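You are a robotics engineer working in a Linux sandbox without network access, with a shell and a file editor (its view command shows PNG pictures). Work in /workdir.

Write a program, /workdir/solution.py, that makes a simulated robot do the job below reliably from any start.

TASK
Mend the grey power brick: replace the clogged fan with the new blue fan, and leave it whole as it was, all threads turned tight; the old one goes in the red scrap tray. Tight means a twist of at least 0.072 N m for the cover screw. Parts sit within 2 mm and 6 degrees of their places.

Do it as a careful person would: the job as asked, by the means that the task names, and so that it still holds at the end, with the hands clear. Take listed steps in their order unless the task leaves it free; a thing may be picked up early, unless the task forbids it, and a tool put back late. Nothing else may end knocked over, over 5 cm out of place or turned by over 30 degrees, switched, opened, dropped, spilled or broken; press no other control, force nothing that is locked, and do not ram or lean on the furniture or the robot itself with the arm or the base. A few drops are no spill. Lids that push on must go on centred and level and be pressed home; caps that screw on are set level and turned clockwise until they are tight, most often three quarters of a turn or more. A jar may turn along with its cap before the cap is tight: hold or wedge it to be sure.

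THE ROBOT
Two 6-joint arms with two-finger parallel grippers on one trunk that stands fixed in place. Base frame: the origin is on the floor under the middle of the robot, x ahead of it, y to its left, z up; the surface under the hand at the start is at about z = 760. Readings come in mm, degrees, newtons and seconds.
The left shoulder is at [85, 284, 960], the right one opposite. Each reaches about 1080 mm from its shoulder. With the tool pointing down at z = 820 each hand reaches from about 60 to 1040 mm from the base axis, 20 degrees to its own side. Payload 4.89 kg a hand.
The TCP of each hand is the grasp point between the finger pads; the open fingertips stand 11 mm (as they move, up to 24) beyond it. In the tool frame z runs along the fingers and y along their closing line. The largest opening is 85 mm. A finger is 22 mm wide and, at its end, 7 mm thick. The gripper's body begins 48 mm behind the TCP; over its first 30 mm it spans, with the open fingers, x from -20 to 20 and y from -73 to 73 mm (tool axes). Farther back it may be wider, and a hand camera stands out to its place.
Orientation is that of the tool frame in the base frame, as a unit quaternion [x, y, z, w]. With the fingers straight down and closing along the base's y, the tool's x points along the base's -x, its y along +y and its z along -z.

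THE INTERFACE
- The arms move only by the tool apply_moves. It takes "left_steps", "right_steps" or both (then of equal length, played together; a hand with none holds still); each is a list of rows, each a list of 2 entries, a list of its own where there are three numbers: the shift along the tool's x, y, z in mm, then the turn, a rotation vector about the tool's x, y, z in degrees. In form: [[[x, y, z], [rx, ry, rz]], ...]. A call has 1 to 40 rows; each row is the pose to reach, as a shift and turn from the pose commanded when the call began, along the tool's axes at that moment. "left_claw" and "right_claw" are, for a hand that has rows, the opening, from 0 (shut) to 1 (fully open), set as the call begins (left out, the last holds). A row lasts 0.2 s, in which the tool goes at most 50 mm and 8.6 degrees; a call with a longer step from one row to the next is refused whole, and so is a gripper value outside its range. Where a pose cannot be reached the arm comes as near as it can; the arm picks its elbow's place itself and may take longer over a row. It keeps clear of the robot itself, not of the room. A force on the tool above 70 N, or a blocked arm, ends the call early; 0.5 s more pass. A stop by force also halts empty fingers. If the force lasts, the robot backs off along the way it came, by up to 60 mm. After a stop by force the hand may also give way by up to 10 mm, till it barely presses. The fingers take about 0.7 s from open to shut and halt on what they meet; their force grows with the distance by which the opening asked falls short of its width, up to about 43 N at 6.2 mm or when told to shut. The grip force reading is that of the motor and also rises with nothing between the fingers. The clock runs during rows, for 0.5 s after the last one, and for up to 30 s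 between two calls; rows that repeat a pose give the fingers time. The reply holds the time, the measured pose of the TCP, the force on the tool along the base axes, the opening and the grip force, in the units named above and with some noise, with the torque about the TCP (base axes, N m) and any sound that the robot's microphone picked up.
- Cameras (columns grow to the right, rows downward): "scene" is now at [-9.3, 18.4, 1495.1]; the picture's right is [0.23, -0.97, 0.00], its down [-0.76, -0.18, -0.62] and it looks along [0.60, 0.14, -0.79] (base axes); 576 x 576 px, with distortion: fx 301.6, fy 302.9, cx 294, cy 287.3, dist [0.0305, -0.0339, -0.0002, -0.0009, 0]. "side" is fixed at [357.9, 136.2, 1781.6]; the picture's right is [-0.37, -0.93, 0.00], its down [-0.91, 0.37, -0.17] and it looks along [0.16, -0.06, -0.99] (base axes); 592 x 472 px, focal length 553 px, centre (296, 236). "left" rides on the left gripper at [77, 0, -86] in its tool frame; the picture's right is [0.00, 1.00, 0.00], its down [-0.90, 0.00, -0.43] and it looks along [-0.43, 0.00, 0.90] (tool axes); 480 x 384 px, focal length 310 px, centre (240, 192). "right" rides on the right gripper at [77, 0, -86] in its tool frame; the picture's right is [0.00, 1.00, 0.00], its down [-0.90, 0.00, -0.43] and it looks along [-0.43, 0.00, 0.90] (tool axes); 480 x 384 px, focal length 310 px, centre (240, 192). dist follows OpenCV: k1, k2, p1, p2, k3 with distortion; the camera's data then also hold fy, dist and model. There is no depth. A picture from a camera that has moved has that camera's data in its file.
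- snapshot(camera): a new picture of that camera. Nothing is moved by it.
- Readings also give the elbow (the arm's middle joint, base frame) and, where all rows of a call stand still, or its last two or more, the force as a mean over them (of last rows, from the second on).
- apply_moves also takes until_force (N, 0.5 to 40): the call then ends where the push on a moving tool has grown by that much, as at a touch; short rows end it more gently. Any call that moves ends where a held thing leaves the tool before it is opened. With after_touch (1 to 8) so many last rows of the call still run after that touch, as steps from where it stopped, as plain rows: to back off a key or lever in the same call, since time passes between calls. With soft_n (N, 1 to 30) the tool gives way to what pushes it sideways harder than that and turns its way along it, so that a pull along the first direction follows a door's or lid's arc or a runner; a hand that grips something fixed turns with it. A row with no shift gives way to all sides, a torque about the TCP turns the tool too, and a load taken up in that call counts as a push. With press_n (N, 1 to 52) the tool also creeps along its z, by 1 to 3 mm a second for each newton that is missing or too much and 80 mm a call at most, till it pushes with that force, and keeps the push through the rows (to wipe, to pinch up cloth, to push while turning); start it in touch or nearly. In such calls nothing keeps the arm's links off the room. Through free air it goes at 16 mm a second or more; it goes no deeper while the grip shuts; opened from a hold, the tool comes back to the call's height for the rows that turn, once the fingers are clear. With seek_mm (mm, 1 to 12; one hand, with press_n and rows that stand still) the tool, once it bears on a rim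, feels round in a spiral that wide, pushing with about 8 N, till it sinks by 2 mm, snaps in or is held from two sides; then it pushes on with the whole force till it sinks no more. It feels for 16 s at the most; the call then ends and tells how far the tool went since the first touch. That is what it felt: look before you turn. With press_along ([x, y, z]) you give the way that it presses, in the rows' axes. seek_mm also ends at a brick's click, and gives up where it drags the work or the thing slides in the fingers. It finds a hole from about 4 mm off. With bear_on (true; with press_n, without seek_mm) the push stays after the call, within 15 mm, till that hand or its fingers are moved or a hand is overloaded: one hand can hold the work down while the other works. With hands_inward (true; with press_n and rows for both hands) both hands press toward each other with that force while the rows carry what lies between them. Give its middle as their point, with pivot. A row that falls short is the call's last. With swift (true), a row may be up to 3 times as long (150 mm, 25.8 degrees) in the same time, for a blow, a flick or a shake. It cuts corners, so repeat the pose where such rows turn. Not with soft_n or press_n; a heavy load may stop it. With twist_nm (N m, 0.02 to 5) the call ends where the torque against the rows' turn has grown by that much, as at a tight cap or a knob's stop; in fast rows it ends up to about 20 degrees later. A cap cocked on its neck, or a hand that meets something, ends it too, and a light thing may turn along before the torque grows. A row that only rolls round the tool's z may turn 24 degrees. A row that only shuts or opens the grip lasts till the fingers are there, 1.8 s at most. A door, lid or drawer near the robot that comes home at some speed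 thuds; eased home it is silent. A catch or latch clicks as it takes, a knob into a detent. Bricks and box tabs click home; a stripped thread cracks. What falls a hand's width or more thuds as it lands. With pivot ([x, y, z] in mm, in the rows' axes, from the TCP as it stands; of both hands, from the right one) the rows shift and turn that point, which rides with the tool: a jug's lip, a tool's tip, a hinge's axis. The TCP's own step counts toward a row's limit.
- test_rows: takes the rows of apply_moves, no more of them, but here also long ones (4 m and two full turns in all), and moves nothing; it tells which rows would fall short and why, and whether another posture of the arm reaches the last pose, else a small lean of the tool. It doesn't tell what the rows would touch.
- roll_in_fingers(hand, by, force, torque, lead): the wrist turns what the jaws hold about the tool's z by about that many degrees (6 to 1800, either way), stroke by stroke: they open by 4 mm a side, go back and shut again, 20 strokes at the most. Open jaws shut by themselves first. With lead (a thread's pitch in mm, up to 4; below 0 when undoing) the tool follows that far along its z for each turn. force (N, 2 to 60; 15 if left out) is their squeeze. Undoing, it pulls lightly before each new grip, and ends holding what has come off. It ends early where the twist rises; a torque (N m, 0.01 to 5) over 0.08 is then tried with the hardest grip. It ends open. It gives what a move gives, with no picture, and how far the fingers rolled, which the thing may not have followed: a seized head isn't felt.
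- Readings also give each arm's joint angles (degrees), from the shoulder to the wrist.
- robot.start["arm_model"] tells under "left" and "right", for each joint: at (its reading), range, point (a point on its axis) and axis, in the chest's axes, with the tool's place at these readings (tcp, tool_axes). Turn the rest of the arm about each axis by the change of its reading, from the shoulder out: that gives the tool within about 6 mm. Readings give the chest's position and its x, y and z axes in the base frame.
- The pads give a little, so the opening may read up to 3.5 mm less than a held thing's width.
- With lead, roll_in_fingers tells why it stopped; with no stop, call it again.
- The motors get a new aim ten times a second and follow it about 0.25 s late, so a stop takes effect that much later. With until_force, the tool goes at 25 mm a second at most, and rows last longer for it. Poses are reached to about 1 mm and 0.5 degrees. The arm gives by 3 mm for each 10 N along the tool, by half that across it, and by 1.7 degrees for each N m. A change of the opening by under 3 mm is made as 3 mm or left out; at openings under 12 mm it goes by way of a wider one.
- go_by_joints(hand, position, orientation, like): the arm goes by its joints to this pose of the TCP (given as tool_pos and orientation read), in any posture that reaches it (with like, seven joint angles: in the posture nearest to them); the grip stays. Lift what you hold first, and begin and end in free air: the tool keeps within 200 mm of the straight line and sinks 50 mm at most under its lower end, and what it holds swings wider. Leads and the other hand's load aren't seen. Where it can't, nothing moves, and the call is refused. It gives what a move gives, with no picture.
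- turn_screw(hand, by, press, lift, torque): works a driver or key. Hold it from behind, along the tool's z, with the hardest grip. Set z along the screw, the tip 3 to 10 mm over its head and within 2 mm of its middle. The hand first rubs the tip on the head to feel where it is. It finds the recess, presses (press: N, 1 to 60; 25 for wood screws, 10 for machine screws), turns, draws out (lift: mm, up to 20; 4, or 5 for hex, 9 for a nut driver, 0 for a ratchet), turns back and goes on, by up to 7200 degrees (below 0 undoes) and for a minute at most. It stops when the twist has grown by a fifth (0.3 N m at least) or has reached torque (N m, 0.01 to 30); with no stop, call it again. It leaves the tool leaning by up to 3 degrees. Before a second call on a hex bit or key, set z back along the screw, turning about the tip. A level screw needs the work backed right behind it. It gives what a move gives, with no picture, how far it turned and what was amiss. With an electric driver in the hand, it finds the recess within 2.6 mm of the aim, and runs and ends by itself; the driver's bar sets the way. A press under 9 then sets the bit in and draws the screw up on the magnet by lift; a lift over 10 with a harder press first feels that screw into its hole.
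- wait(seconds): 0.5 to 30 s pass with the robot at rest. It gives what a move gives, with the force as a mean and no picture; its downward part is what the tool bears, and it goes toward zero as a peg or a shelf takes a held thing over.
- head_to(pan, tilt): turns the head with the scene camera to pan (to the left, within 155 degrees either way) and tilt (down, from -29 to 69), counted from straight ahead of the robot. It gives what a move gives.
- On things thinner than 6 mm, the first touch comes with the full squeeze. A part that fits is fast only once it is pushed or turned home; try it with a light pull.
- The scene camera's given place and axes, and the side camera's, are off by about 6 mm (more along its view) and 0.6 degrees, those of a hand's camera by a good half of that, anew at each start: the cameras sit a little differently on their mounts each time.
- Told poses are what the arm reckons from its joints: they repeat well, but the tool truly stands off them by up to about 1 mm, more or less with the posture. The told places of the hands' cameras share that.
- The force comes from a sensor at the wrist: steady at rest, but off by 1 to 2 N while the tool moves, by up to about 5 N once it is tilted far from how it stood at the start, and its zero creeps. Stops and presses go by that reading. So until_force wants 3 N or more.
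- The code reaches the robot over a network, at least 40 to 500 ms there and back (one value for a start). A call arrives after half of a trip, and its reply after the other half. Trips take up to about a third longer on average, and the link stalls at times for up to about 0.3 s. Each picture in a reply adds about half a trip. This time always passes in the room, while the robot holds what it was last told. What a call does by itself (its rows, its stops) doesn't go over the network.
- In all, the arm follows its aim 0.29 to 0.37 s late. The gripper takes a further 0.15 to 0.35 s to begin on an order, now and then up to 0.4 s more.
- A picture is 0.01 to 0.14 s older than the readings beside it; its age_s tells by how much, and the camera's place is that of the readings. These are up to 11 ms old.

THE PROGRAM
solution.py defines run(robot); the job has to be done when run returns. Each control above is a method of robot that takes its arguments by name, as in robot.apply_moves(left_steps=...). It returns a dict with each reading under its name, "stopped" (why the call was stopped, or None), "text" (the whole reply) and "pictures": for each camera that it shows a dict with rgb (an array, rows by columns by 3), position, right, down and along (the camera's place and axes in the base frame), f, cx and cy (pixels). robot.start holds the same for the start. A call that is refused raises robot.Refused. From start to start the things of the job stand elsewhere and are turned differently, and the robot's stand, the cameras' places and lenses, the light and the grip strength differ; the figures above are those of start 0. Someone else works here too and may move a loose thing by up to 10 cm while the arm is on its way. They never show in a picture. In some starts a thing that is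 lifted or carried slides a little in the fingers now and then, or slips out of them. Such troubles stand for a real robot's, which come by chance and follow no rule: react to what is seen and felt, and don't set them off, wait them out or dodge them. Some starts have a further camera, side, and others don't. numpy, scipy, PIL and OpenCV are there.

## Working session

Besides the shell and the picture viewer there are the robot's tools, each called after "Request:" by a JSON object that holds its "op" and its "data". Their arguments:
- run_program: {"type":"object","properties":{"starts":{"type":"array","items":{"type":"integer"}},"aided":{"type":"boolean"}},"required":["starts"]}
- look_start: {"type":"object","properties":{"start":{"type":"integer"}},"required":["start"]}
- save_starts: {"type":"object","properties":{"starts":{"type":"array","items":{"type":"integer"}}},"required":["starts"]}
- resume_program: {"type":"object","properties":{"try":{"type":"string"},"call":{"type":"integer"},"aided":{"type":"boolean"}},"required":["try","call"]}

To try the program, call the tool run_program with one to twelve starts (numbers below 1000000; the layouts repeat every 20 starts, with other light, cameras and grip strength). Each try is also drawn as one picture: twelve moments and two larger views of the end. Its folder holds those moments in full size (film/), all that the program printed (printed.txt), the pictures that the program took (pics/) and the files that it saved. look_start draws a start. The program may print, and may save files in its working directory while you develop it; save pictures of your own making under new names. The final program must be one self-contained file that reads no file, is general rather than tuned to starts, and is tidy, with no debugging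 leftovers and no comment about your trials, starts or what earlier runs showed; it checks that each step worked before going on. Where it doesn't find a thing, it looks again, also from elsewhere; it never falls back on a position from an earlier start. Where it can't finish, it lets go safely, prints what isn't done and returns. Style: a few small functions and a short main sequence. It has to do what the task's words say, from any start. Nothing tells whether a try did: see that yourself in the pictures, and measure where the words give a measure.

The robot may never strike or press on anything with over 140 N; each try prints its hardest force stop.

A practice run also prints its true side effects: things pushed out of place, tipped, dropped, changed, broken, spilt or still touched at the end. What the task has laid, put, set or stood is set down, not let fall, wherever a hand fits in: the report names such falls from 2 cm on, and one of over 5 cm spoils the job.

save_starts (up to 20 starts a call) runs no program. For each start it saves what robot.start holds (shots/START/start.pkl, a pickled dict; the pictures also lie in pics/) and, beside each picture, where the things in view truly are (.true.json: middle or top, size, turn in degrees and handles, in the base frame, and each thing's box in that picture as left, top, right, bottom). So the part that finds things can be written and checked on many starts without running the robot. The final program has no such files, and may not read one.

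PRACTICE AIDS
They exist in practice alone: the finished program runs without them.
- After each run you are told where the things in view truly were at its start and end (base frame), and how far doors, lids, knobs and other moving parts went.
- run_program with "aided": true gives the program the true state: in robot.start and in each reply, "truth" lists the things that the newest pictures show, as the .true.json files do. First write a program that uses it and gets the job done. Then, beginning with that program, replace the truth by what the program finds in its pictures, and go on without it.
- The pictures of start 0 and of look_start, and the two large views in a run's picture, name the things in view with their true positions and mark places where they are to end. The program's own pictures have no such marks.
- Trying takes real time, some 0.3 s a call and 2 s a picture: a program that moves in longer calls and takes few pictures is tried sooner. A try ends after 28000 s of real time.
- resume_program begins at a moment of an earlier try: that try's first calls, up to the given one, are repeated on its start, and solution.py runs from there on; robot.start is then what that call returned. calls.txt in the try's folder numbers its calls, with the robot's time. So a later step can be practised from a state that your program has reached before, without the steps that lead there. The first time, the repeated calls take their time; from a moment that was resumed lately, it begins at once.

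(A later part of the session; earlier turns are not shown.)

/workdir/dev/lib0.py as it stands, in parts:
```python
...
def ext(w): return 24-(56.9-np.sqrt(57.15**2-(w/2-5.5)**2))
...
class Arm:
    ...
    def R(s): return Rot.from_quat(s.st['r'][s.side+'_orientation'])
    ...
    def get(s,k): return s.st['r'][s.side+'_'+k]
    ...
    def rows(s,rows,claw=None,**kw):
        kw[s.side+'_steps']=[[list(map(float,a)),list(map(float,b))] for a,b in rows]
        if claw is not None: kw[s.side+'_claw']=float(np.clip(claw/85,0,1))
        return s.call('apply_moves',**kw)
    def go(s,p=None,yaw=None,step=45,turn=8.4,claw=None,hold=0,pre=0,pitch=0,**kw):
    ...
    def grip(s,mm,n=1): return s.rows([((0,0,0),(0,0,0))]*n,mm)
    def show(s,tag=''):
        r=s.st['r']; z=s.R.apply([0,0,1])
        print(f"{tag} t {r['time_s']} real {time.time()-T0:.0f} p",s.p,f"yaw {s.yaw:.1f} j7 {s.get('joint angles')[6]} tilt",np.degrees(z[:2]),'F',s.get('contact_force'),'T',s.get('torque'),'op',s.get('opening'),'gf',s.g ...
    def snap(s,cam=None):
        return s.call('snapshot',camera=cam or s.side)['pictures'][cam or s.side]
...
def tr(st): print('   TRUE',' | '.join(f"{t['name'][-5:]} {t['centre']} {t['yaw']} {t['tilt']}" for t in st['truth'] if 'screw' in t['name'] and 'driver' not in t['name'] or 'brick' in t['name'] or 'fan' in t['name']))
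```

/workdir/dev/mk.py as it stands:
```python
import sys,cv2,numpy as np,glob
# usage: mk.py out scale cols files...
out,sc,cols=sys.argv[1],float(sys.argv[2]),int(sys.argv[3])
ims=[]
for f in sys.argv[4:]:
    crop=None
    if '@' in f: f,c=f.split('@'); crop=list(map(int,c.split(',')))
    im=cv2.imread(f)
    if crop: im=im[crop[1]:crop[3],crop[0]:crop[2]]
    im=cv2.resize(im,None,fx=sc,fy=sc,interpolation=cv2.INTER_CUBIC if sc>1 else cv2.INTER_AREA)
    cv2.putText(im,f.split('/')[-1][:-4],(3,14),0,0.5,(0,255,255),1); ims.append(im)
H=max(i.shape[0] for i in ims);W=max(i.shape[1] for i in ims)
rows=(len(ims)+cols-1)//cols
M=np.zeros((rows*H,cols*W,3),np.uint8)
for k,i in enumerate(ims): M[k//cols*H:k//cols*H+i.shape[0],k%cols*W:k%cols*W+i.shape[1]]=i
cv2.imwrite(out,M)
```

View /workdir/dev/a.png

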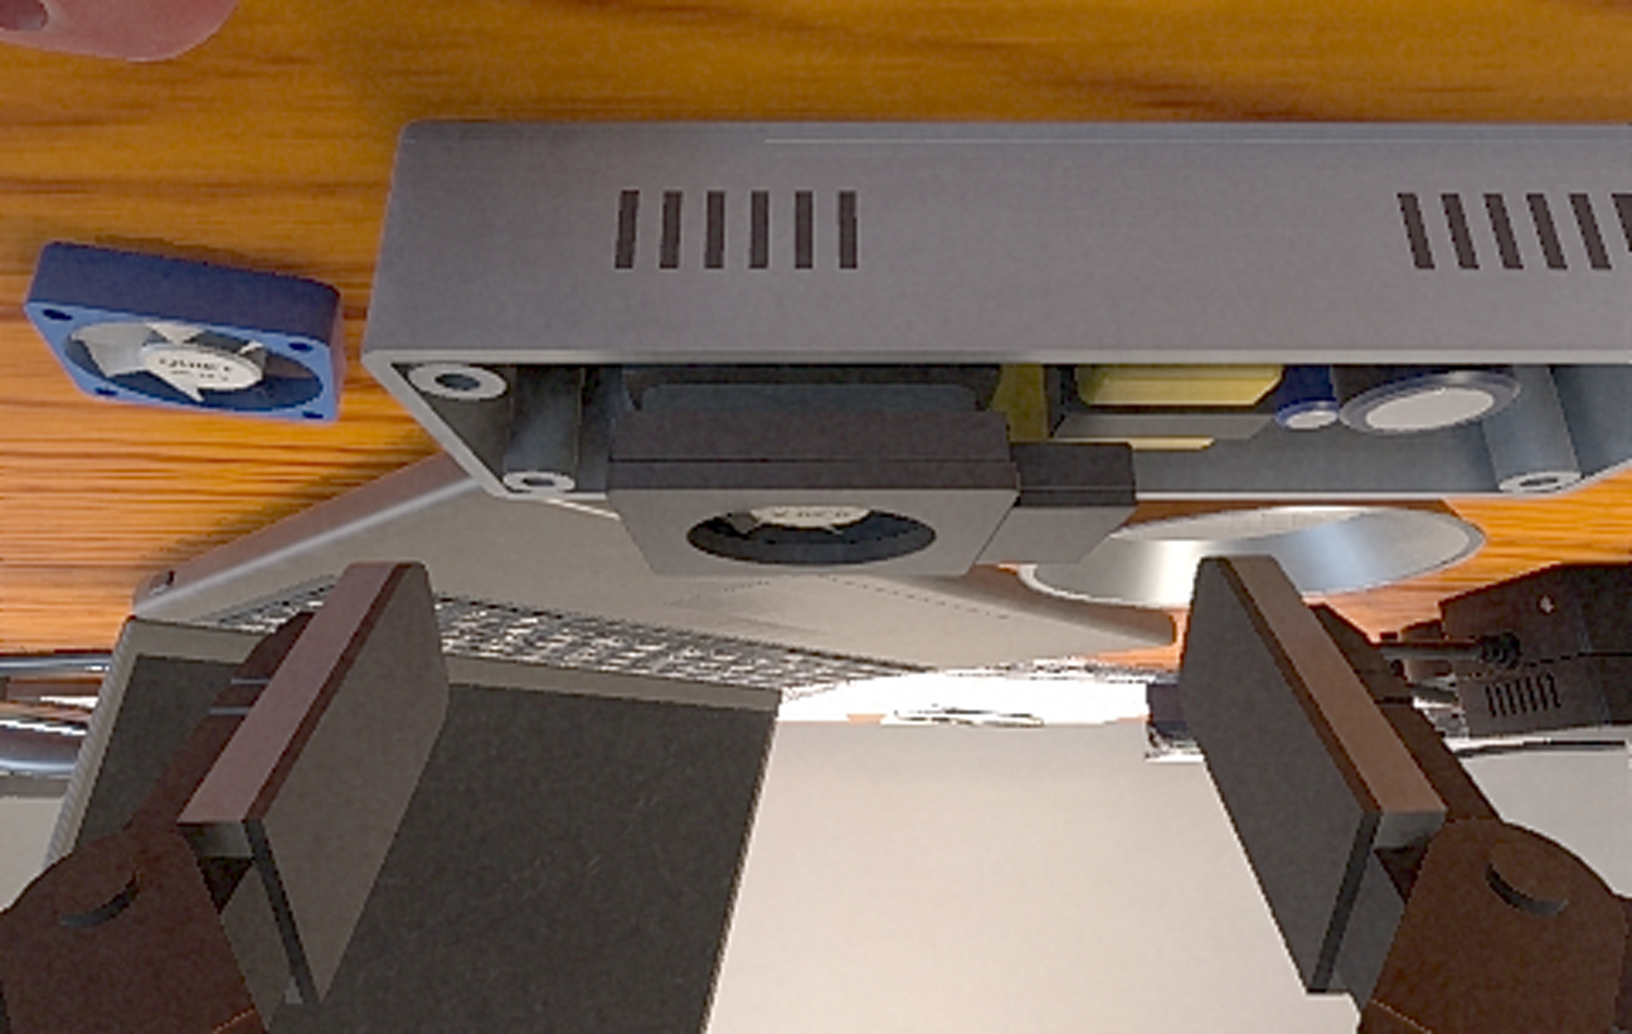

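```bash
cd /workdir; cat > dev/e1.py <<'E'
def views(L,c,z,ys=(-46,44,134)):
    for y in ys:
        L.go([*c,z],y,claw=85,turn=24,swift=True,hold=1); L.snap()
def pull(L,R,st):
    for i in range(8):
        L.go(L.p+[0,0,2],step=1); L.show('pull'); print('      R',R.get('contact_force'),R.p)
        if i>1 and L.get('contact_force')[2]>-1.5: break
    L.snap(); tr(st)
def run(robot):
    st={'r':robot.start,'truth':robot.start['truth']}
    L=Arm(robot,'left',st); R=Arm(robot,'right',st)
    B=np.array([761,216.]); u=np.array([np.cos(np.radians(-136)),np.sin(np.radians(-136))])
    c=np.array([735.6,191]); yaw=44
    L.go([*(c-100*u),950],44,turn=24,swift=True,hold=1)
    g=B+72*u
    R.go([500,-100,1000],44,pitch=-30); R.show()
    R.go([*(g+40*u),860],44,pitch=-30); R.show(); R.go([*g,785],44,pitch=-30,step=20); R.show()
    R.grip(0,2); R.show('hold')
    L.go([*c,900],-136,turn=24,swift=True,hold=1); L.show()
    L.go([*c,850],-136,claw=56); L.show(); L.snap(); L.snap('side'); tr(st)
    L.go([*c,798+ext(45)],-136,step=10); L.show(); L.snap()
    L.grip(0,2); L.show('grip'); L.snap('scene')
    pull(L,R,st)
    L.go([*c,860]); L.snap()
E
cat dev/lib0.py dev/e1.py > solution.py
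```

```text
(no output)
```

Request:
{"op": "resume_program", "data": {"try": "010_start0", "call": 158, "aided": true}}

```text
start 0: the program ran to its end; ended at 357 s after 19 calls; force stops 0; side effects: gb case is still touched; picture: runs/013_start0/film.png
truly, at the start (base frame, mm): grey power brick middle [759.0, 216.0, 777.0], turned -137.0 degrees; new blue fan middle [681.0, 106.0, 765.0], turned 23.0 degrees; brick cover middle [759.0, 216.0, 797.0], turned -137.0 degrees; cover screw middle [801.0, 282.0, 799.0], turned -137.0 degrees; cover screw middle [828.0, 253.0, 799.0], turned -137.0 degrees; cover screw middle [690.0, 178.0, 799.0], turned -137.0 degrees; cover screw middle [718.0, 149.0, 799.0], turned -137.0 degrees; scrap top [387.0, -52.0, 764.0], turned -138.0 degrees; laptop power button middle [726.0, -90.0, 769.0], slid to -0.0 (shut 0.0, open 2.0); red scrap tray middle [387.0, -52.0, 771.0], turned -138.0 degrees; cleaning cloth middle [553.0, -272.0, 761.0], its own corners [[540.0, -159.0, 761.0], [442.0, -281.0, 761.0], [563.0, -382.0, 761.0], [661.0, -259.0, 761.0]], 100% lying open; cross screwdriver middle [563.0, 175.0, 775.0], turned -149.0 degrees; laptop lid middle [878.0, -166.0, 881.0], turned to 108.1 degrees (shut 0.0, open 125.0); pen middle [647.0, -364.0, 765.0], turned -127.0 degrees; stapler arm middle [749.0, -383.0, 801.0], turned to -0.0 degrees (shut 0.0, open 9.0); laptop middle [885.0, -21.0, 768.0], turned 177.0 degrees
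truly, at the end (base frame, mm): grey power brick middle [762.0, 216.0, 778.0], turned -136.0 degrees; new blue fan middle [681.0, 106.0, 765.0], turned 23.0 degrees; brick cover middle [561.0, -20.0, 770.0], turned -136.0 degrees; air hood middle [742.0, 196.0, 799.0], turned -136.0 degrees; clogged fan middle [736.0, 191.0, 795.0], turned -136.0 degrees; scrap top [387.0, -52.0, 764.0], turned -138.0 degrees; cross screwdriver middle [563.0, 175.0, 775.0], turned -149.0 degrees; parts dish middle [902.0, 173.0, 770.0], turned -135.0 degrees; laptop middle [885.0, -21.0, 768.0], turned 177.0 degrees; laptop lid middle [878.0, -166.0, 881.0], turned to 108.1 degrees (shut 0.0, open 125.0); red scrap tray middle [387.0, -52.0, 771.0], turned -138.0 degrees; base cover middle [1147.0, 241.0, 800.0], turned -138.0 degrees; power brick middle [1143.0, 237.0, 780.0], turned -138.0 degrees; yellow cloth middle [1014.0, 523.0, 774.0], its own corners [[1071.0, 565.0, 761.0], [989.0, 553.0, 761.0], [920.0, 435.0, 761.0], [1122.0, 513.0, 761.0]], 26% lying open
truly, parts that move: laptop power button slides from 0 (shut) to 2 (open) mm: -0 at the start, -0 to -0 on the way, -0 at the end; laptop lid turns from 0 (shut) to 125 (open) degrees: 108.1 at the start, 108.1 to 108.1 on the way, 108.1 at the end; stapler arm turns from 0 (shut) to 9 (open) degrees: -0 at the start, -0 to -0 on the way, -0 at the end; blower rotor turns from 0 (shut) to 360 (open) degrees: -0 at the start, -0 to -0 on the way, -0 at the end
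 t 337.8 real 5 p [ 498.9 -100.3  999.4] yaw 43.9 j7 -25.2 tilt [20.38 19.67] F [-0.5, -0.6, 0.2] T [0.07, -0.08, -0.02] op 85.2 gf 0.1  
 t 340.3 real 7 p [680.1 139.4 861. ] yaw 44.0 j7 -11.4 tilt [20.6 19.9] F [-0.5, -0.1, 0.1] T [0.01, -0.06, -0.05] op 85.2 gf 0.2  
 t 342.1 real 9 p [709.9 166.3 786. ] yaw 43.9 j7 -10.8 tilt [20.72 19.92] F [-0.6, 0.0, 0.1] T [-0.01, -0.07, -0.05] op 85.2 gf 0.1  
hold t 344.2 real 13 p [710.3 166.  785.8] yaw 44.0 j7 -10.8 tilt [20.75 20.08] F [-0.7, -0.6, 0.3] T [0.35, -0.4, 0.02] op 58.1 gf 42.8  
 t 346.7 real 19 p [735.9 190.6 900.8] yaw -136.0 j7 -128.2 tilt [ 0.24 -0.28] F [0.0, 0.5, 0.4] T [-0.06, -0.02, 0.0] op 85.2 gf 0.1  
 t 348.0 real 21 p [735.8 191.9 849.3] yaw -136.0 j7 -128.1 tilt [-0.04  0.11] F [0.0, 0.0, 0.7] T [0.02, -0.02, 0.02] op 56.4 gf 0.0  
   TRUE brick [761.0, 215.0, 777.0] -136.0 0 | e fan [681.0, 106.0, 765.0] 23.0 0 | cover [561.0, -20.0, 770.0] -136.0 0 | d fan [736.0, 191.0, 795.0] -136.0 0 | brick [1143.0, 237.0, 780.0] -138.0 0
 t 349.7 real 26 p [735.9 188.7 831.2] yaw -136.1 j7 -128.4 tilt [-0.55 -1.09] F [-6.6, -1.4, 25.3] T [-0.51, 0.48, -0.01] op 56.4 gf 0.1  
grip t 352.1 real 31 p [736.1 189.1 831.3] yaw -136.1 j7 -128.4 tilt [-0.59 -0.98] F [-5.2, -1.4, 24.4] T [-0.55, 0.54, 0.04] op 0.0 gf 34.6  
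pull t 353.4 real 35 p [736.5 189.5 831.9] yaw -136.1 j7 -128.2 tilt [-0.13 -0.3 ] F [-3.6, 0.2, 22.5] T [-0.65, 0.55, 0.03] op 0.0 gf 34.8  
      R [1.1, -0.6, 0.0] [710.4 166.1 785.6]
pull t 354.5 real 37 p [736.6 189.7 832.1] yaw -136.1 j7 -128.2 tilt [ 0.09 -0.21] F [-2.6, 0.7, 17.9] T [-0.58, 0.48, 0.0] op 0.0 gf 34.1  
      R [0.6, -0.7, 0.0] [710.4 166.1 785.6]
pull t 355.7 real 39 p [736.9 190.3 832.2] yaw -136.1 j7 -128.1 tilt [0.34 0.38] F [-2.1, 0.1, 14.4] T [-0.48, 0.33, 0.0] op 0.0 gf 34.6  
      R [0.7, -0.6, -0.1] [710.4 166.1 785.5]
   TRUE brick [762.0, 215.0, 777.0] -136.0 0 | e fan [681.0, 106.0, 765.0] 23.0 0 | cover [561.0, -20.0, 770.0] -136.0 0 | d fan [736.0, 191.0, 795.0] -136.0 0 | brick [1143.0, 237.0, 780.0] -138.0 0
```

```bash
cd /workdir; head -8 runs/013*/printed.txt; ls runs/013*/pics/*.png | xargs -n1 basename | xargs; tail -1 runs/013*/calls.txt; python3 dev/mk.py dev/a.png 1.2 3 $(ls runs/013*/pics/*.png | tail -n 6)
```

```text
 t 337.8 real 5 p [ 498.9 -100.3  999.4] yaw 43.9 j7 -25.2 tilt [20.38 19.67] F [-0.5, -0.6, 0.2] T [0.07, -0.08, -0.02] op 85.2 gf 0.1  
 t 340.3 real 7 p [680.1 139.4 861. ] yaw 44.0 j7 -11.4 tilt [20.6 19.9] F [-0.5, -0.1, 0.1] T [0.01, -0.06, -0.05] op 85.2 gf 0.2  
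 t 342.1 real 9 p [709.9 166.3 786. ] yaw 43.9 j7 -10.8 tilt [20.72 19.92] F [-0.6, 0.0, 0.1] T [-0.01, -0.07, -0.05] op 85.2 gf 0.1  
hold t 344.2 real 13 p [710.3 166.  785.8] yaw 44.0 j7 -10.8 tilt [20.75 20.08] F [-0.7, -0.6, 0.3] T [0.35, -0.4, 0.02] op 58.1 gf 42.8  
 t 346.7 real 19 p [735.9 190.6 900.8] yaw -136.0 j7 -128.2 tilt [ 0.24 -0.28] F [0.0, 0.5, 0.4] T [-0.06, -0.02, 0.0] op 85.2 gf 0.1  
 t 348.0 real 21 p [735.8 191.9 849.3] yaw -136.0 j7 -128.1 tilt [-0.04  0.11] F [0.0, 0.0, 0.7] T [0.02, -0.02, 0.02] op 56.4 gf 0.0  
   TRUE brick [761.0, 215.0, 777.0] -136.0 0 | e fan [681.0, 106.0, 765.0] 23.0 0 | cover [561.0, -20.0, 770.0] -136.0 0 | d fan [736.0, 191.0, 795.0] -136.0 0 | brick [1143.0, 237.0, 780.0] -138.0 0
 t 349.7 real 26 p [735.9 188.7 831.2] yaw -136.1 j7 -128.4 tilt [-0.55 -1.09] F [-6.6, -1.4, 25.3] T [-0.51, 0.48, -0.01] op 56.4 gf 0.1  
199_left.png 207_left.png 208_side.png 210_left.png 213_scene.png 217_left.png 219_left.png
177 356.9 s snapshot
```

View /workdir/dev/a.png

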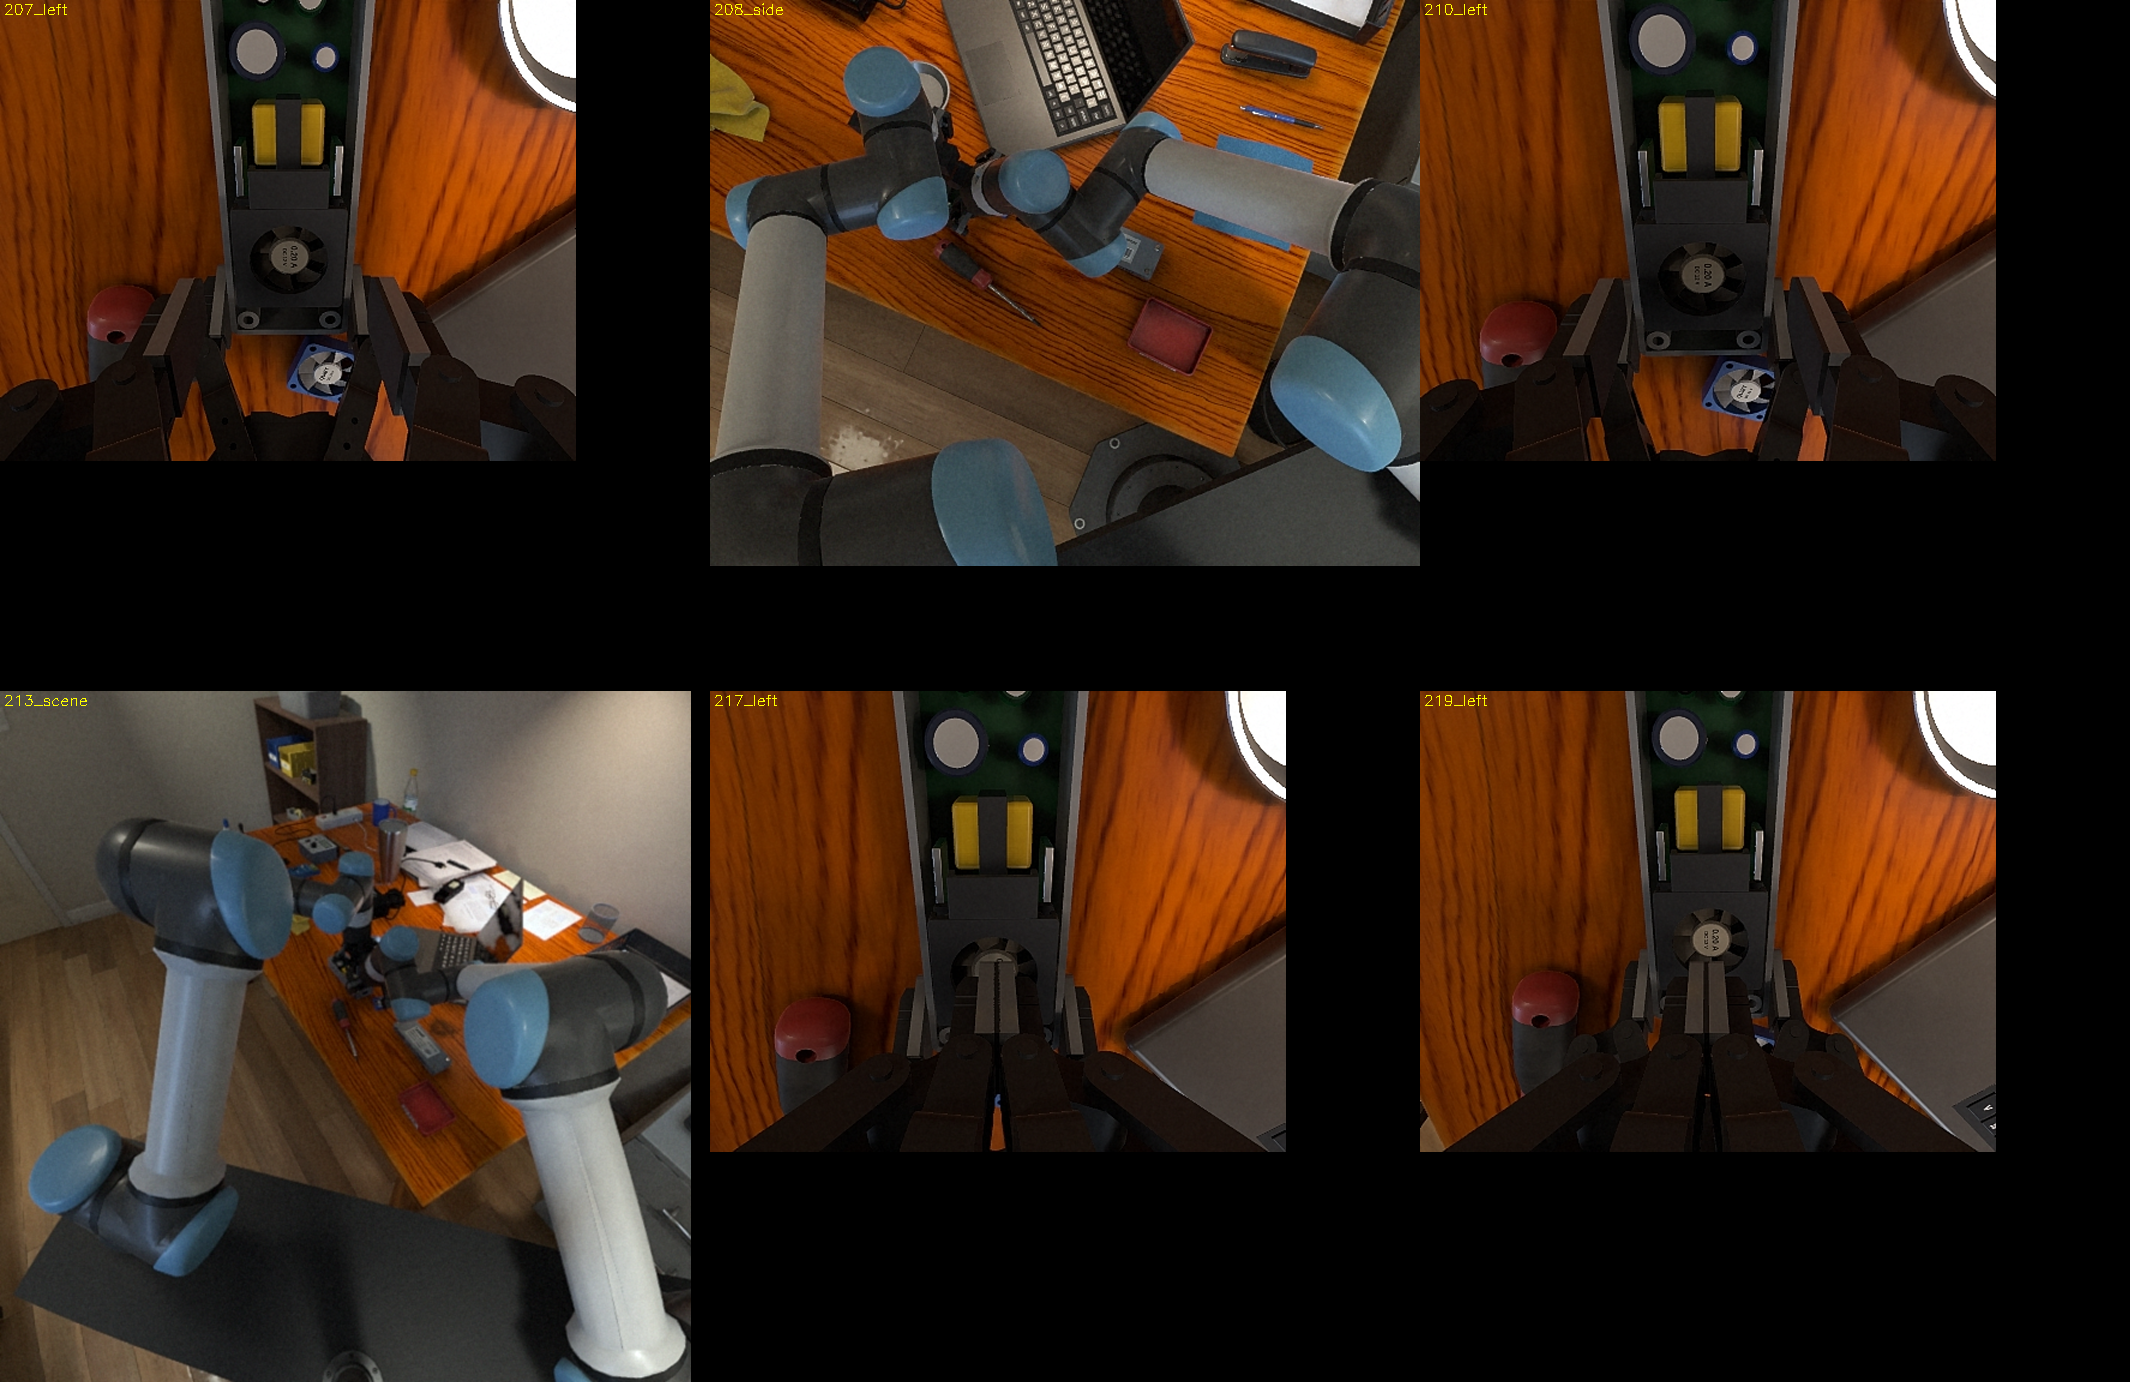

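```bash
cd /workdir; ls runs/013*/film; python3 dev/mk.py dev/a.png 1 2 $(ls runs/013*/film/*.png | tail -n 5 | head -4); python3 -c "
import cv2;print(cv2.imread('dev/a.png').shape, cv2.imread('runs/013_start0/film.png').shape)"; cat runs/013*/calls.txt | tail -12
```

```text
00_332s.png
01_332s.png
02_352s.png
03_352s.png
04_352s.png
05_352s.png
06_352s.png
07_352s.png
08_352s.png
09_352s.png
10_357s.png
11_357s.png
(800, 1280, 3) (1000, 1280, 3)
166 348.1 s snapshot
167 348.3 s snapshot
168 349.7 s apply_moves
169 349.9 s snapshot
170 352.1 s apply_moves
171 352.2 s snapshot
172 353.4 s apply_moves
173 354.5 s apply_moves
174 355.7 s apply_moves
175 355.8 s snapshot
176 356.8 s apply_moves
177 356.9 s snapshot
```

View /workdir/runs/013_start0/film.png

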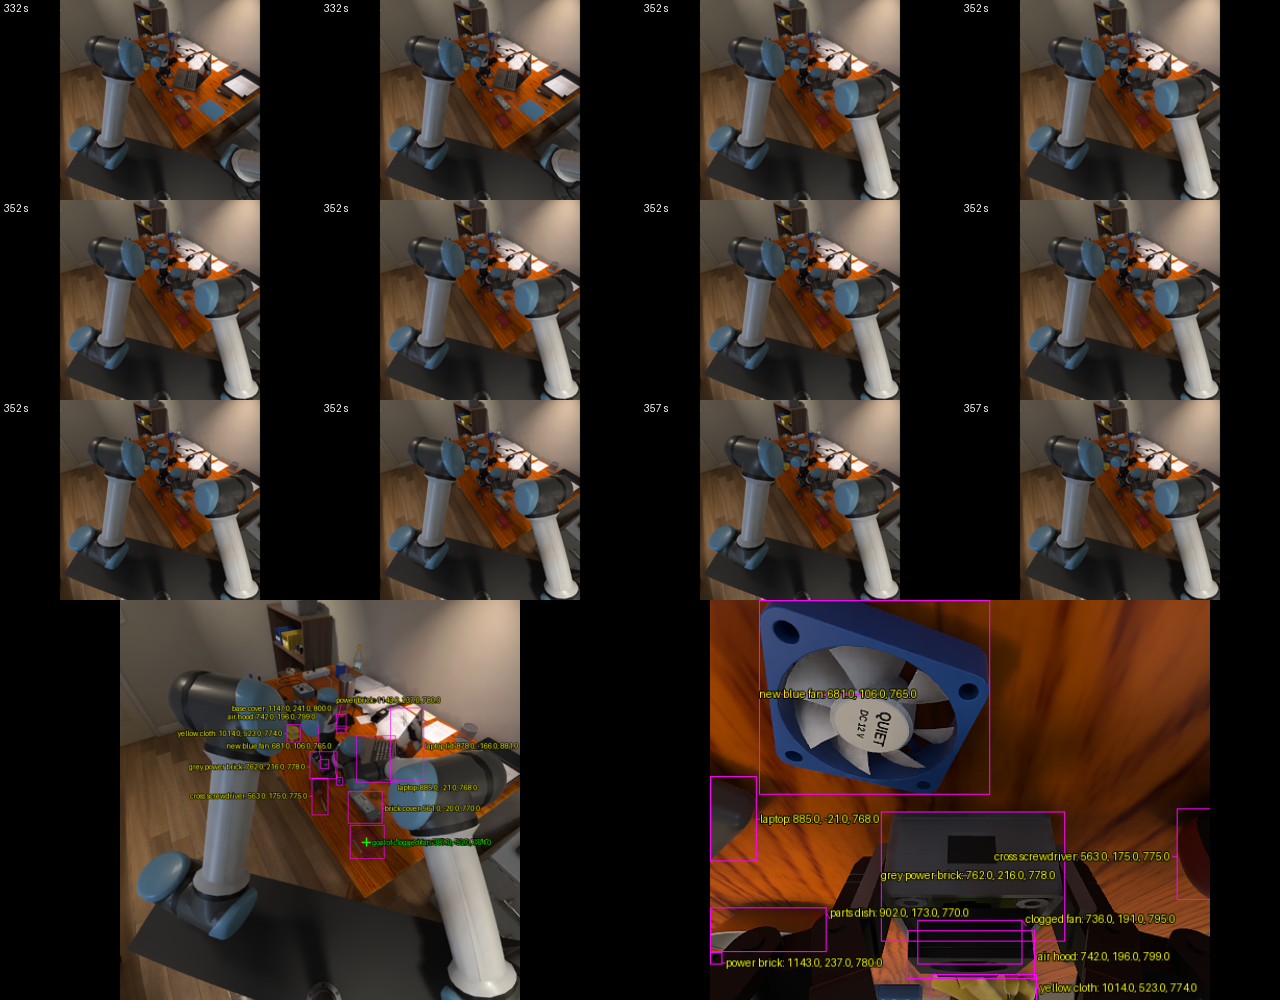

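```bash
cd /workdir; python3 - <<'E'
s=open('dev/e1.py').read()
s=s.replace("g=B+72*u","g=B+79*u; c=c-4*u")
s=s.replace("L.go([*c,850],-136,claw=56); L.show(); L.snap(); L.snap('side'); tr(st)","L.go([*c,850],-136,claw=56,pitch=-15); L.show()")
s=s.replace("L.go([*c,798+ext(45)],-136,step=10); L.show(); L.snap()","c=c-5.5*u; L.go([*c,796.5+ext(45)*np.cos(.26)+11*np.sin(.26)],-136,step=10,pitch=-15); L.show(); L.snap()")
s=s.replace("L.go(L.p+[0,0,2],step=1);","L.rows([(L.R.inv().apply([0,0,i]),(0,0,0)) for i in (.7,1.4,2,2,2)]);").replace("L.snap('scene')","").replace("range(8)","range(10)")
s=s.replace("L.go([*c,860]); L.snap()","L.go([*c,860],pitch=-15); L.snap(); R.snap()")
open('dev/e1.py','w').write(s)
E
cat dev/lib0.py dev/e1.py > solution.py
```

```text
(no output)
```

Request:
{"op": "resume_program", "data": {"try": "010_start0", "call": 158, "aided": true}}

```text
start 0: the program ran to its end; ended at 362 s after 19 calls; force stops 0; side effects: gb case is still touched; gb duct is still touched; picture: runs/014_start0/film.png
truly, at the start (base frame, mm): grey power brick middle [759.0, 216.0, 777.0], turned -137.0 degrees; new blue fan middle [681.0, 106.0, 765.0], turned 23.0 degrees; brick cover middle [759.0, 216.0, 797.0], turned -137.0 degrees; cover screw middle [801.0, 282.0, 799.0], turned -137.0 degrees; cover screw middle [828.0, 253.0, 799.0], turned -137.0 degrees; cover screw middle [690.0, 178.0, 799.0], turned -137.0 degrees; cover screw middle [718.0, 149.0, 799.0], turned -137.0 degrees; scrap top [387.0, -52.0, 764.0], turned -138.0 degrees; laptop power button middle [726.0, -90.0, 769.0], slid to -0.0 (shut 0.0, open 2.0); red scrap tray middle [387.0, -52.0, 771.0], turned -138.0 degrees; cleaning cloth middle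 [553.0, -272.0, 761.0], its own corners [[540.0, -159.0, 761.0], [442.0, -281.0, 761.0], [563.0, -382.0, 761.0], [661.0, -259.0, 761.0]], 100% lying open; cross screwdriver middle [563.0, 175.0, 775.0], turned -149.0 degrees; laptop lid middle [878.0, -166.0, 881.0], turned to 108.1 degrees (shut 0.0, open 125.0); pen middle [647.0, -364.0, 765.0], turned -127.0 degrees; stapler arm middle [749.0, -383.0, 801.0], turned to -0.0 degrees (shut 0.0, open 9.0); laptop middle [885.0, -21.0, 768.0], turned 177.0 degrees
truly, at the end (base frame, mm): grey power brick middle [761.0, 216.0, 777.0], turned -136.0 degrees; new blue fan middle [681.0, 106.0, 765.0], turned 23.0 degrees; brick cover middle [561.0, -20.0, 770.0], turned -136.0 degrees; air hood middle [741.0, 196.0, 839.0], turned -136.0 degrees; clogged fan middle [736.0, 191.0, 795.0], turned -136.0 degrees; scrap top [387.0, -52.0, 764.0], turned -138.0 degrees; cross screwdriver middle [563.0, 175.0, 775.0], turned -149.0 degrees; parts dish middle [902.0, 173.0, 770.0], turned -135.0 degrees; laptop middle [885.0, -21.0, 768.0], turned 177.0 degrees; laptop lid middle [878.0, -166.0, 881.0], turned to 108.1 degrees (shut 0.0, open 125.0); red scrap tray middle [387.0, -52.0, 771.0], turned -138.0 degrees; base cover middle [1147.0, 241.0, 800.0], turned -138.0 degrees; power brick middle [1143.0, 237.0, 780.0], turned -138.0 degrees; yellow cloth middle [1014.0, 523.0, 774.0], its own corners [[1071.0, 565.0, 761.0], [989.0, 553.0, 761.0], [920.0, 435.0, 761.0], [1122.0, 513.0, 761.0]], 26% lying open
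truly, parts that move: laptop power button slides from 0 (shut) to 2 (open) mm: -0 at the start, -0 to -0 on the way, -0 at the end; laptop lid turns from 0 (shut) to 125 (open) degrees: 108.1 at the start, 108.1 to 108.1 on the way, 108.1 at the end; stapler arm turns from 0 (shut) to 9 (open) degrees: -0 at the start, -0 to -0 on the way, -0 at the end; blower rotor turns from 0 (shut) to 360 (open) degrees: -0 at the start, -0 to -0 on the way, -0 at the end
 t 337.8 real 5 p [ 498.9 -100.3  999.4] yaw 43.9 j7 -25.2 tilt [20.38 19.67] F [-0.5, -0.6, 0.2] T [0.07, -0.08, -0.02] op 85.2 gf 0.1  
 t 340.2 real 7 p [675.5 134.9 861.6] yaw 44.0 j7 -11.5 tilt [20.51 19.87] F [-0.9, -0.5, 0.2] T [0.06, -0.12, -0.05] op 85.2 gf 0.0  
 t 341.9 real 8 p [704.6 161.5 785.2] yaw 44.0 j7 -11.0 tilt [20.89 20.02] F [-0.3, -0.2, 0.1] T [0.02, -0.05, -0.03] op 85.2 gf 0.1  
hold t 344.2 real 12 p [704.5 161.4 785.5] yaw 44.0 j7 -10.9 tilt [20.98 20.05] F [-0.9, -0.8, 0.1] T [0.21, -0.33, -0.1] op 58.1 gf 42.8  
 t 346.8 real 18 p [739.5 193.5 900.7] yaw -135.9 j7 -128.4 tilt [ 0.13 -0.32] F [0.0, 0.0, 0.3] T [0.02, -0.02, 0.01] op 85.2 gf 0.1  
 t 347.9 real 21 p [738.7 194.3 849.8] yaw -136.0 j7 -133.0 tilt [-10.84 -10.15] F [-0.8, 1.1, 0.2] T [-0.14, -0.15, 0.06] op 56.4 gf 0.1  
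 t 349.2 real 24 p [742.6 197.6 819.8] yaw -135.9 j7 -133.5 tilt [-10.36 -10.45] F [-0.4, 0.5, 0.6] T [-0.05, -0.09, 0.04] op 56.4 gf 0.1  
grip t 351.8 real 31 p [742.4 197.5 820. ] yaw -135.9 j7 -133.5 tilt [-10.51 -10.38] F [-1.3, 0.7, 0.7] T [-0.07, -0.14, 0.04] op 45.1 gf 41.8  
pull t 353.5 real 36 p [742.3 197.5 820.2] yaw -135.9 j7 -133.5 tilt [-10.51 -10.38] F [-0.4, 0.9, -5.1] T [-0.07, -0.15, 0.05] op 45.1 gf 42.4  
      R [-1.2, -0.8, 0.8] [704.5 161.4 785.7]
pull t 355.2 real 41 p [742.3 197.6 821.7] yaw -135.9 j7 -133.4 tilt [-10.4  -10.34] F [-0.5, 1.4, -7.7] T [-0.06, -0.22, 0.05] op 45.1 gf 42.3  
      R [-1.2, -0.9, 2.7] [704.7 161.1 786.7]
pull t 357.0 real 46 p [742.2 197.5 822.7] yaw -135.9 j7 -133.4 tilt [-10.3  -10.29] F [0.5, 1.7, -9.4] T [0.01, -0.23, 0.05] op 45.1 gf 42.2  
      R [-1.6, -1.2, 4.6] [704.8 161.1 787.9]
pull t 358.7 real 51 p [742.6 197.6 824.6] yaw -135.8 j7 -133.3 tilt [-10.13 -10.12] F [1.4, 1.7, -12.5] T [0.11, -0.24, 0.07] op 45.1 gf 42.4  
      R [-2.3, -1.7, 7.1] [704.9 161.4 789.6]
pull t 360.4 real 55 p [742.7 197.6 829.8] yaw -135.9 j7 -133.5 tilt [-10.4  -10.34] F [-1.0, 0.5, 0.0] T [-0.06, -0.16, 0.04] op 45.1 gf 41.7  {'heard': 'pop'}
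      R [-0.5, -1.4, 0.3] [704.4 160.9 785. ]
   TRUE brick [761.0, 216.0, 777.0] -136.0 0 | e fan [681.0, 106.0, 765.0] 23.0 0 | cover [561.0, -20.0, 770.0] -136.0 0 | d fan [736.0, 191.0, 795.0] -136.0 0 | brick [1143.0, 237.0, 780.0] -138.0 0
```

```bash
cd /workdir; head -8 runs/014*/printed.txt | tail -n 5; tail -1 runs/014*/calls.txt; python3 dev/mk.py dev/a.png 1 2 $(ls runs/014*/pics/*.png | tail -n 4)
```

```text
hold t 344.2 real 12 p [704.5 161.4 785.5] yaw 44.0 j7 -10.9 tilt [20.98 20.05] F [-0.9, -0.8, 0.1] T [0.21, -0.33, -0.1] op 58.1 gf 42.8  
 t 346.8 real 18 p [739.5 193.5 900.7] yaw -135.9 j7 -128.4 tilt [ 0.13 -0.32] F [0.0, 0.0, 0.3] T [0.02, -0.02, 0.01] op 85.2 gf 0.1  
 t 347.9 real 21 p [738.7 194.3 849.8] yaw -136.0 j7 -133.0 tilt [-10.84 -10.15] F [-0.8, 1.1, 0.2] T [-0.14, -0.15, 0.06] op 56.4 gf 0.1  
 t 349.2 real 24 p [742.6 197.6 819.8] yaw -135.9 j7 -133.5 tilt [-10.36 -10.45] F [-0.4, 0.5, 0.6] T [-0.05, -0.09, 0.04] op 56.4 gf 0.1  
grip t 351.8 real 31 p [742.4 197.5 820. ] yaw -135.9 j7 -133.5 tilt [-10.51 -10.38] F [-1.3, 0.7, 0.7] T [-0.07, -0.14, 0.04] op 45.1 gf 41.8  
177 361.9 s snapshot
```

View /workdir/dev/a.png

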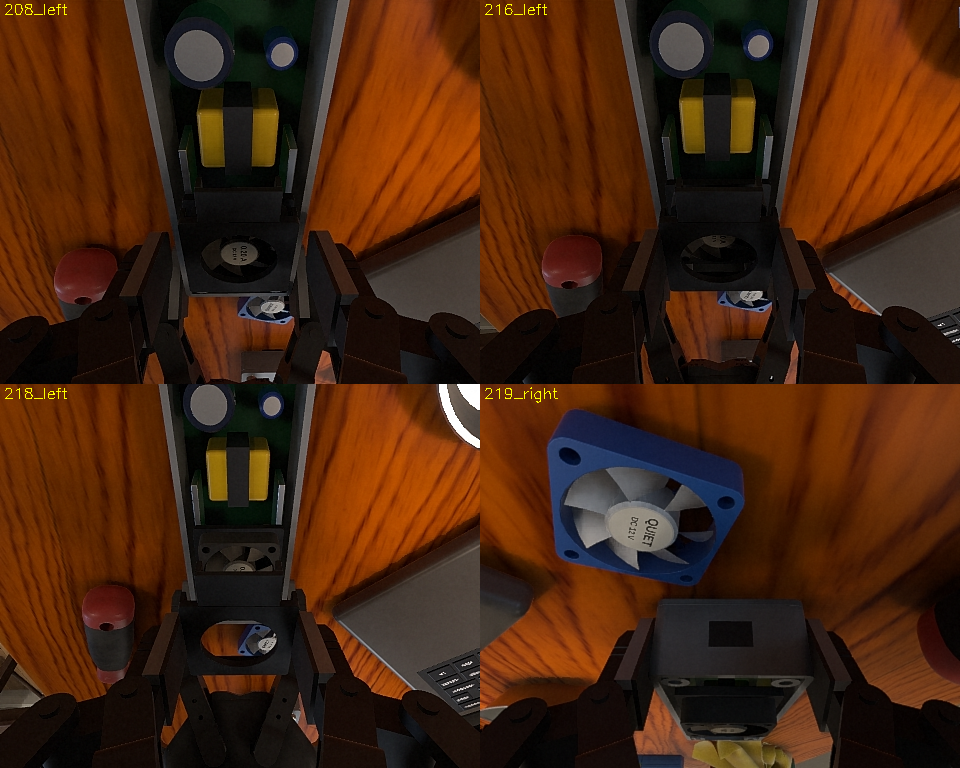

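```bash
cd /workdir; cat > dev/e1.py <<'E'
def views(L,c,z,ys=(-46,44,134)):
    for y in ys:
        L.go([*c,z],y,claw=85,turn=24,swift=True,hold=1); L.snap()
def pull(L,R,st):
    for i in range(10):
        L.rows([(L.R.inv().apply([0,0,i]),(0,0,0)) for i in (.7,1.4,2,2,2)]); L.show('pull')
        if i>1 and L.get('contact_force')[2]>-1.5: break
    L.snap(); tr(st)
def run(robot):
    st={'r':robot.start,'truth':robot.start['truth']}
    L=Arm(robot,'left',st); R=Arm(robot,'right',st)
    B=np.array([761,216.]); u=np.array([np.cos(np.radians(-136)),np.sin(np.radians(-136))])
    c=np.array([735.6,191])
    h=np.array([860,340.])
    L.go([*h,860],pitch=-15); L.go([*h,795],pitch=-15,step=20); L.go([*h,775],pitch=-15,step=1,until_force=4); L.show('set')
    L.grip(56,2); L.go([*h,850]); L.snap()
    L.go([*(c-20*u),865],claw=52); L.snap()
    g=c-9.5*u
    L.go([*g,850],pitch=-15); L.go([*g,795.5+ext(40)*np.cos(.26)+11*np.sin(.26)],step=10,pitch=-15); L.show(); L.snap()
    L.grip(0,2); L.show('grip')
    pull(L,R,st)
    L.go([*g,860],pitch=-15); R.snap()
    h=np.array([800,380.])
    L.go([*h,860],pitch=-15); L.go([*h,795],pitch=-15,step=20); L.go([*h,775],pitch=-15,step=1,until_force=4); L.show('set')
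    L.grip(56,2); L.go([*h,850]); L.snap()
    R.grip(85,2); R.go([*(B+120*u),870],44,pitch=-30); R.go([500,-300,1050],44)
    views(L,c,835,(-136,-46,44))
    L.go([*c,860],-46,turn=24,swift=True,hold=1); L.go([*(c+[-14,14]),825],-46,pitch=-35); L.snap()
    L.go([*c,870],0)
    print([t for t in st['truth'] if 'fan' in t['name'] or 'brick' in t['name'] or 'top' in t or 'hood' in t['name']])
E
cat dev/lib0.py dev/e1.py > solution.py
```

```text
(no output)
```

Request:
{"op": "resume_program", "data": {"try": "014_start0", "call": 177, "aided": true}}

```text
start 0: the program ran to its end; ended at 414 s after 37 calls; force stops 0; side effects: none; picture: runs/015_start0/film.png
truly, at the start (base frame, mm): grey power brick middle [759.0, 216.0, 777.0], turned -137.0 degrees; new blue fan middle [681.0, 106.0, 765.0], turned 23.0 degrees; brick cover middle [759.0, 216.0, 797.0], turned -137.0 degrees; cover screw middle [801.0, 282.0, 799.0], turned -137.0 degrees; cover screw middle [828.0, 253.0, 799.0], turned -137.0 degrees; cover screw middle [690.0, 178.0, 799.0], turned -137.0 degrees; cover screw middle [718.0, 149.0, 799.0], turned -137.0 degrees; scrap top [387.0, -52.0, 764.0], turned -138.0 degrees; laptop power button middle [726.0, -90.0, 769.0], slid to -0.0 (shut 0.0, open 2.0); red scrap tray middle [387.0, -52.0, 771.0], turned -138.0 degrees; cleaning cloth middle [553.0, -272.0, 761.0], its own corners [[540.0, -159.0, 761.0], [442.0, -281.0, 761.0], [563.0, -382.0, 761.0], [661.0, -259.0, 761.0]], 100% lying open; cross screwdriver middle [563.0, 175.0, 775.0], turned -149.0 degrees; laptop lid middle [878.0, -166.0, 881.0], turned to 108.1 degrees (shut 0.0, open 125.0); pen middle [647.0, -364.0, 765.0], turned -127.0 degrees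; stapler arm middle [749.0, -383.0, 801.0], turned to -0.0 degrees (shut 0.0, open 9.0); laptop middle [885.0, -21.0, 768.0], turned 177.0 degrees
truly, at the end (base frame, mm): grey power brick middle [761.0, 216.0, 777.0], turned -136.0 degrees; new blue fan middle [681.0, 106.0, 765.0], turned 23.0 degrees; brick cover middle [561.0, -20.0, 770.0], turned -136.0 degrees; air hood middle [859.0, 340.0, 765.0], turned -136.0 degrees; cover screw middle [602.0, 47.0, 773.0], turned 72.0 degrees; cover screw middle [492.0, -58.0, 773.0], turned 68.0 degrees; cover screw middle [519.0, -87.0, 773.0], turned 51.0 degrees; clogged fan middle [793.0, 374.0, 765.0], turned -136.0 degrees; scrap top [387.0, -52.0, 764.0], turned -138.0 degrees; cross screwdriver middle [563.0, 175.0, 775.0], turned -149.0 degrees; parts dish middle [902.0, 173.0, 770.0], turned -135.0 degrees; laptop middle [885.0, -21.0, 768.0], turned 177.0 degrees; cleaning cloth middle [553.0, -272.0, 761.0], its own corners [[540.0, -159.0, 761.0], [442.0, -281.0, 761.0], [563.0, -382.0, 761.0], [661.0, -259.0, 761.0]], 100% lying open; laptop power button middle [726.0, -90.0, 769.0], slid to -0.0 (shut 0.0, open 2.0); pen middle [647.0, -364.0, 765.0], turned -127.0 degrees; stapler arm middle [749.0, -383.0, 801.0], turned to -0.0 degrees (shut 0.0, open 9.0)
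truly, parts that move: laptop power button slides from 0 (shut) to 2 (open) mm: -0 at the start, -0 to -0 on the way, -0 at the end; laptop lid turns from 0 (shut) to 125 (open) degrees: 108.1 at the start, 108.1 to 108.1 on the way, 108.1 at the end; stapler arm turns from 0 (shut) to 9 (open) degrees: -0 at the start, -0 to -0 on the way, -0 at the end; blower rotor turns from 0 (shut) to 360 (open) degrees: -0 at the start, -0 to -0 on the way, -0 at the end
set t 368.5 real 60 p [860.3 340.3 785.6] yaw -135.9 j7 -143.6 tilt [-10.55 -10.28] F [-0.8, 1.1, 0.9] T [-0.12, -0.12, 0.06] op 45.1 gf 42.0 stopped in row 13 (left hand): the force on the tool changed by as much as was asked; the  
 t 376.0 real 74 p [742.9 197.6 819.5] yaw -136.1 j7 -133.6 tilt [-10.6  -10.15] F [-0.7, 0.9, 0.3] T [-0.12, -0.13, 0.06] op 52.3 gf 0.1  
grip t 378.3 real 77 p [742.9 197.6 819.8] yaw -136.1 j7 -133.6 tilt [-10.56 -10.26] F [-0.8, 0.8, 0.9] T [-0.09, -0.12, 0.05] op 40.1 gf 42.4  
pull t 380.0 real 80 p [743.  197.6 821.6] yaw -136.1 j7 -133.6 tilt [-10.56 -10.26] F [-0.5, 0.9, 0.1] T [-0.12, -0.1, 0.04] op 40.1 gf 42.5  
pull t 381.8 real 82 p [743.  197.7 823. ] yaw -136.1 j7 -133.6 tilt [-10.56 -10.26] F [-0.6, 1.1, -0.3] T [-0.15, -0.09, 0.05] op 40.1 gf 42.4  
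pull t 383.5 real 85 p [742.9 197.5 824.9] yaw -136.1 j7 -133.6 tilt [-10.56 -10.26] F [-0.4, 0.8, -0.4] T [-0.12, -0.07, 0.02] op 40.1 gf 42.0  
   TRUE brick [761.0, 216.0, 778.0] -136.0 0 | e fan [681.0, 106.0, 765.0] 23.0 0 | cover [561.0, -20.0, 770.0] -136.0 0 | d fan [736.0, 191.0, 800.0] -136.0 0 | brick [1143.0, 237.0, 780.0] -138.0 0
set t 392.3 real 99 p [799.8 380.7 789.7] yaw -136.0 j7 -147.1 tilt [-10.77 -10.35] F [-1.1, 0.8, 1.2] T [-0.08, -0.16, 0.05] op 40.1 gf 41.8 stopped in row 9 (left hand): the force on the tool changed by as much as was asked; the c 
[{'name': 'grey power brick', 'centre': [761.0, 216.0, 777.0], 'size': [170.0, 58.0, 35.0], 'yaw': -136.0, 'tilt': 0, 'foot_top_z': [760.0, 795.0]}, {'name': 'new blue fan', 'centre': [681.0, 106.0, 765.0], 'size': [40.0, 40.0, 10.0], 'yaw': 23.0, 'tilt': 0, 'foot_top_z': [760.0, 770.0]}, {'name': 'brick cover', 'centre': [561.0, -20.0, 770.0], 'size': [170.0, 58.0, 21.0], 'yaw': -136.0, 'tilt': 0, 'foot_top_z': [760.0, 781.0]}, {'name': 'air hood', 'centre': [859.0, 340.0, 765.0], 'size': [61.0, 45.0, 9.0], 'yaw': -136.0, 'tilt': 0, 'foot_top_z': [760.0, 769.0]}, {'name': 'clogged fan', 'centre': [793.0, 374.0, 765.0], 'size': [40.0, 40.0, 10.0], 'yaw': -136.0, 'tilt': 0, 'foot_top_z': [760.0, 770.0]}, {'name': 'scrap', 'top': [387.0, -52.0, 764.0], 'size': [104.0, 79.0], 'yaw': -138.0}]
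```

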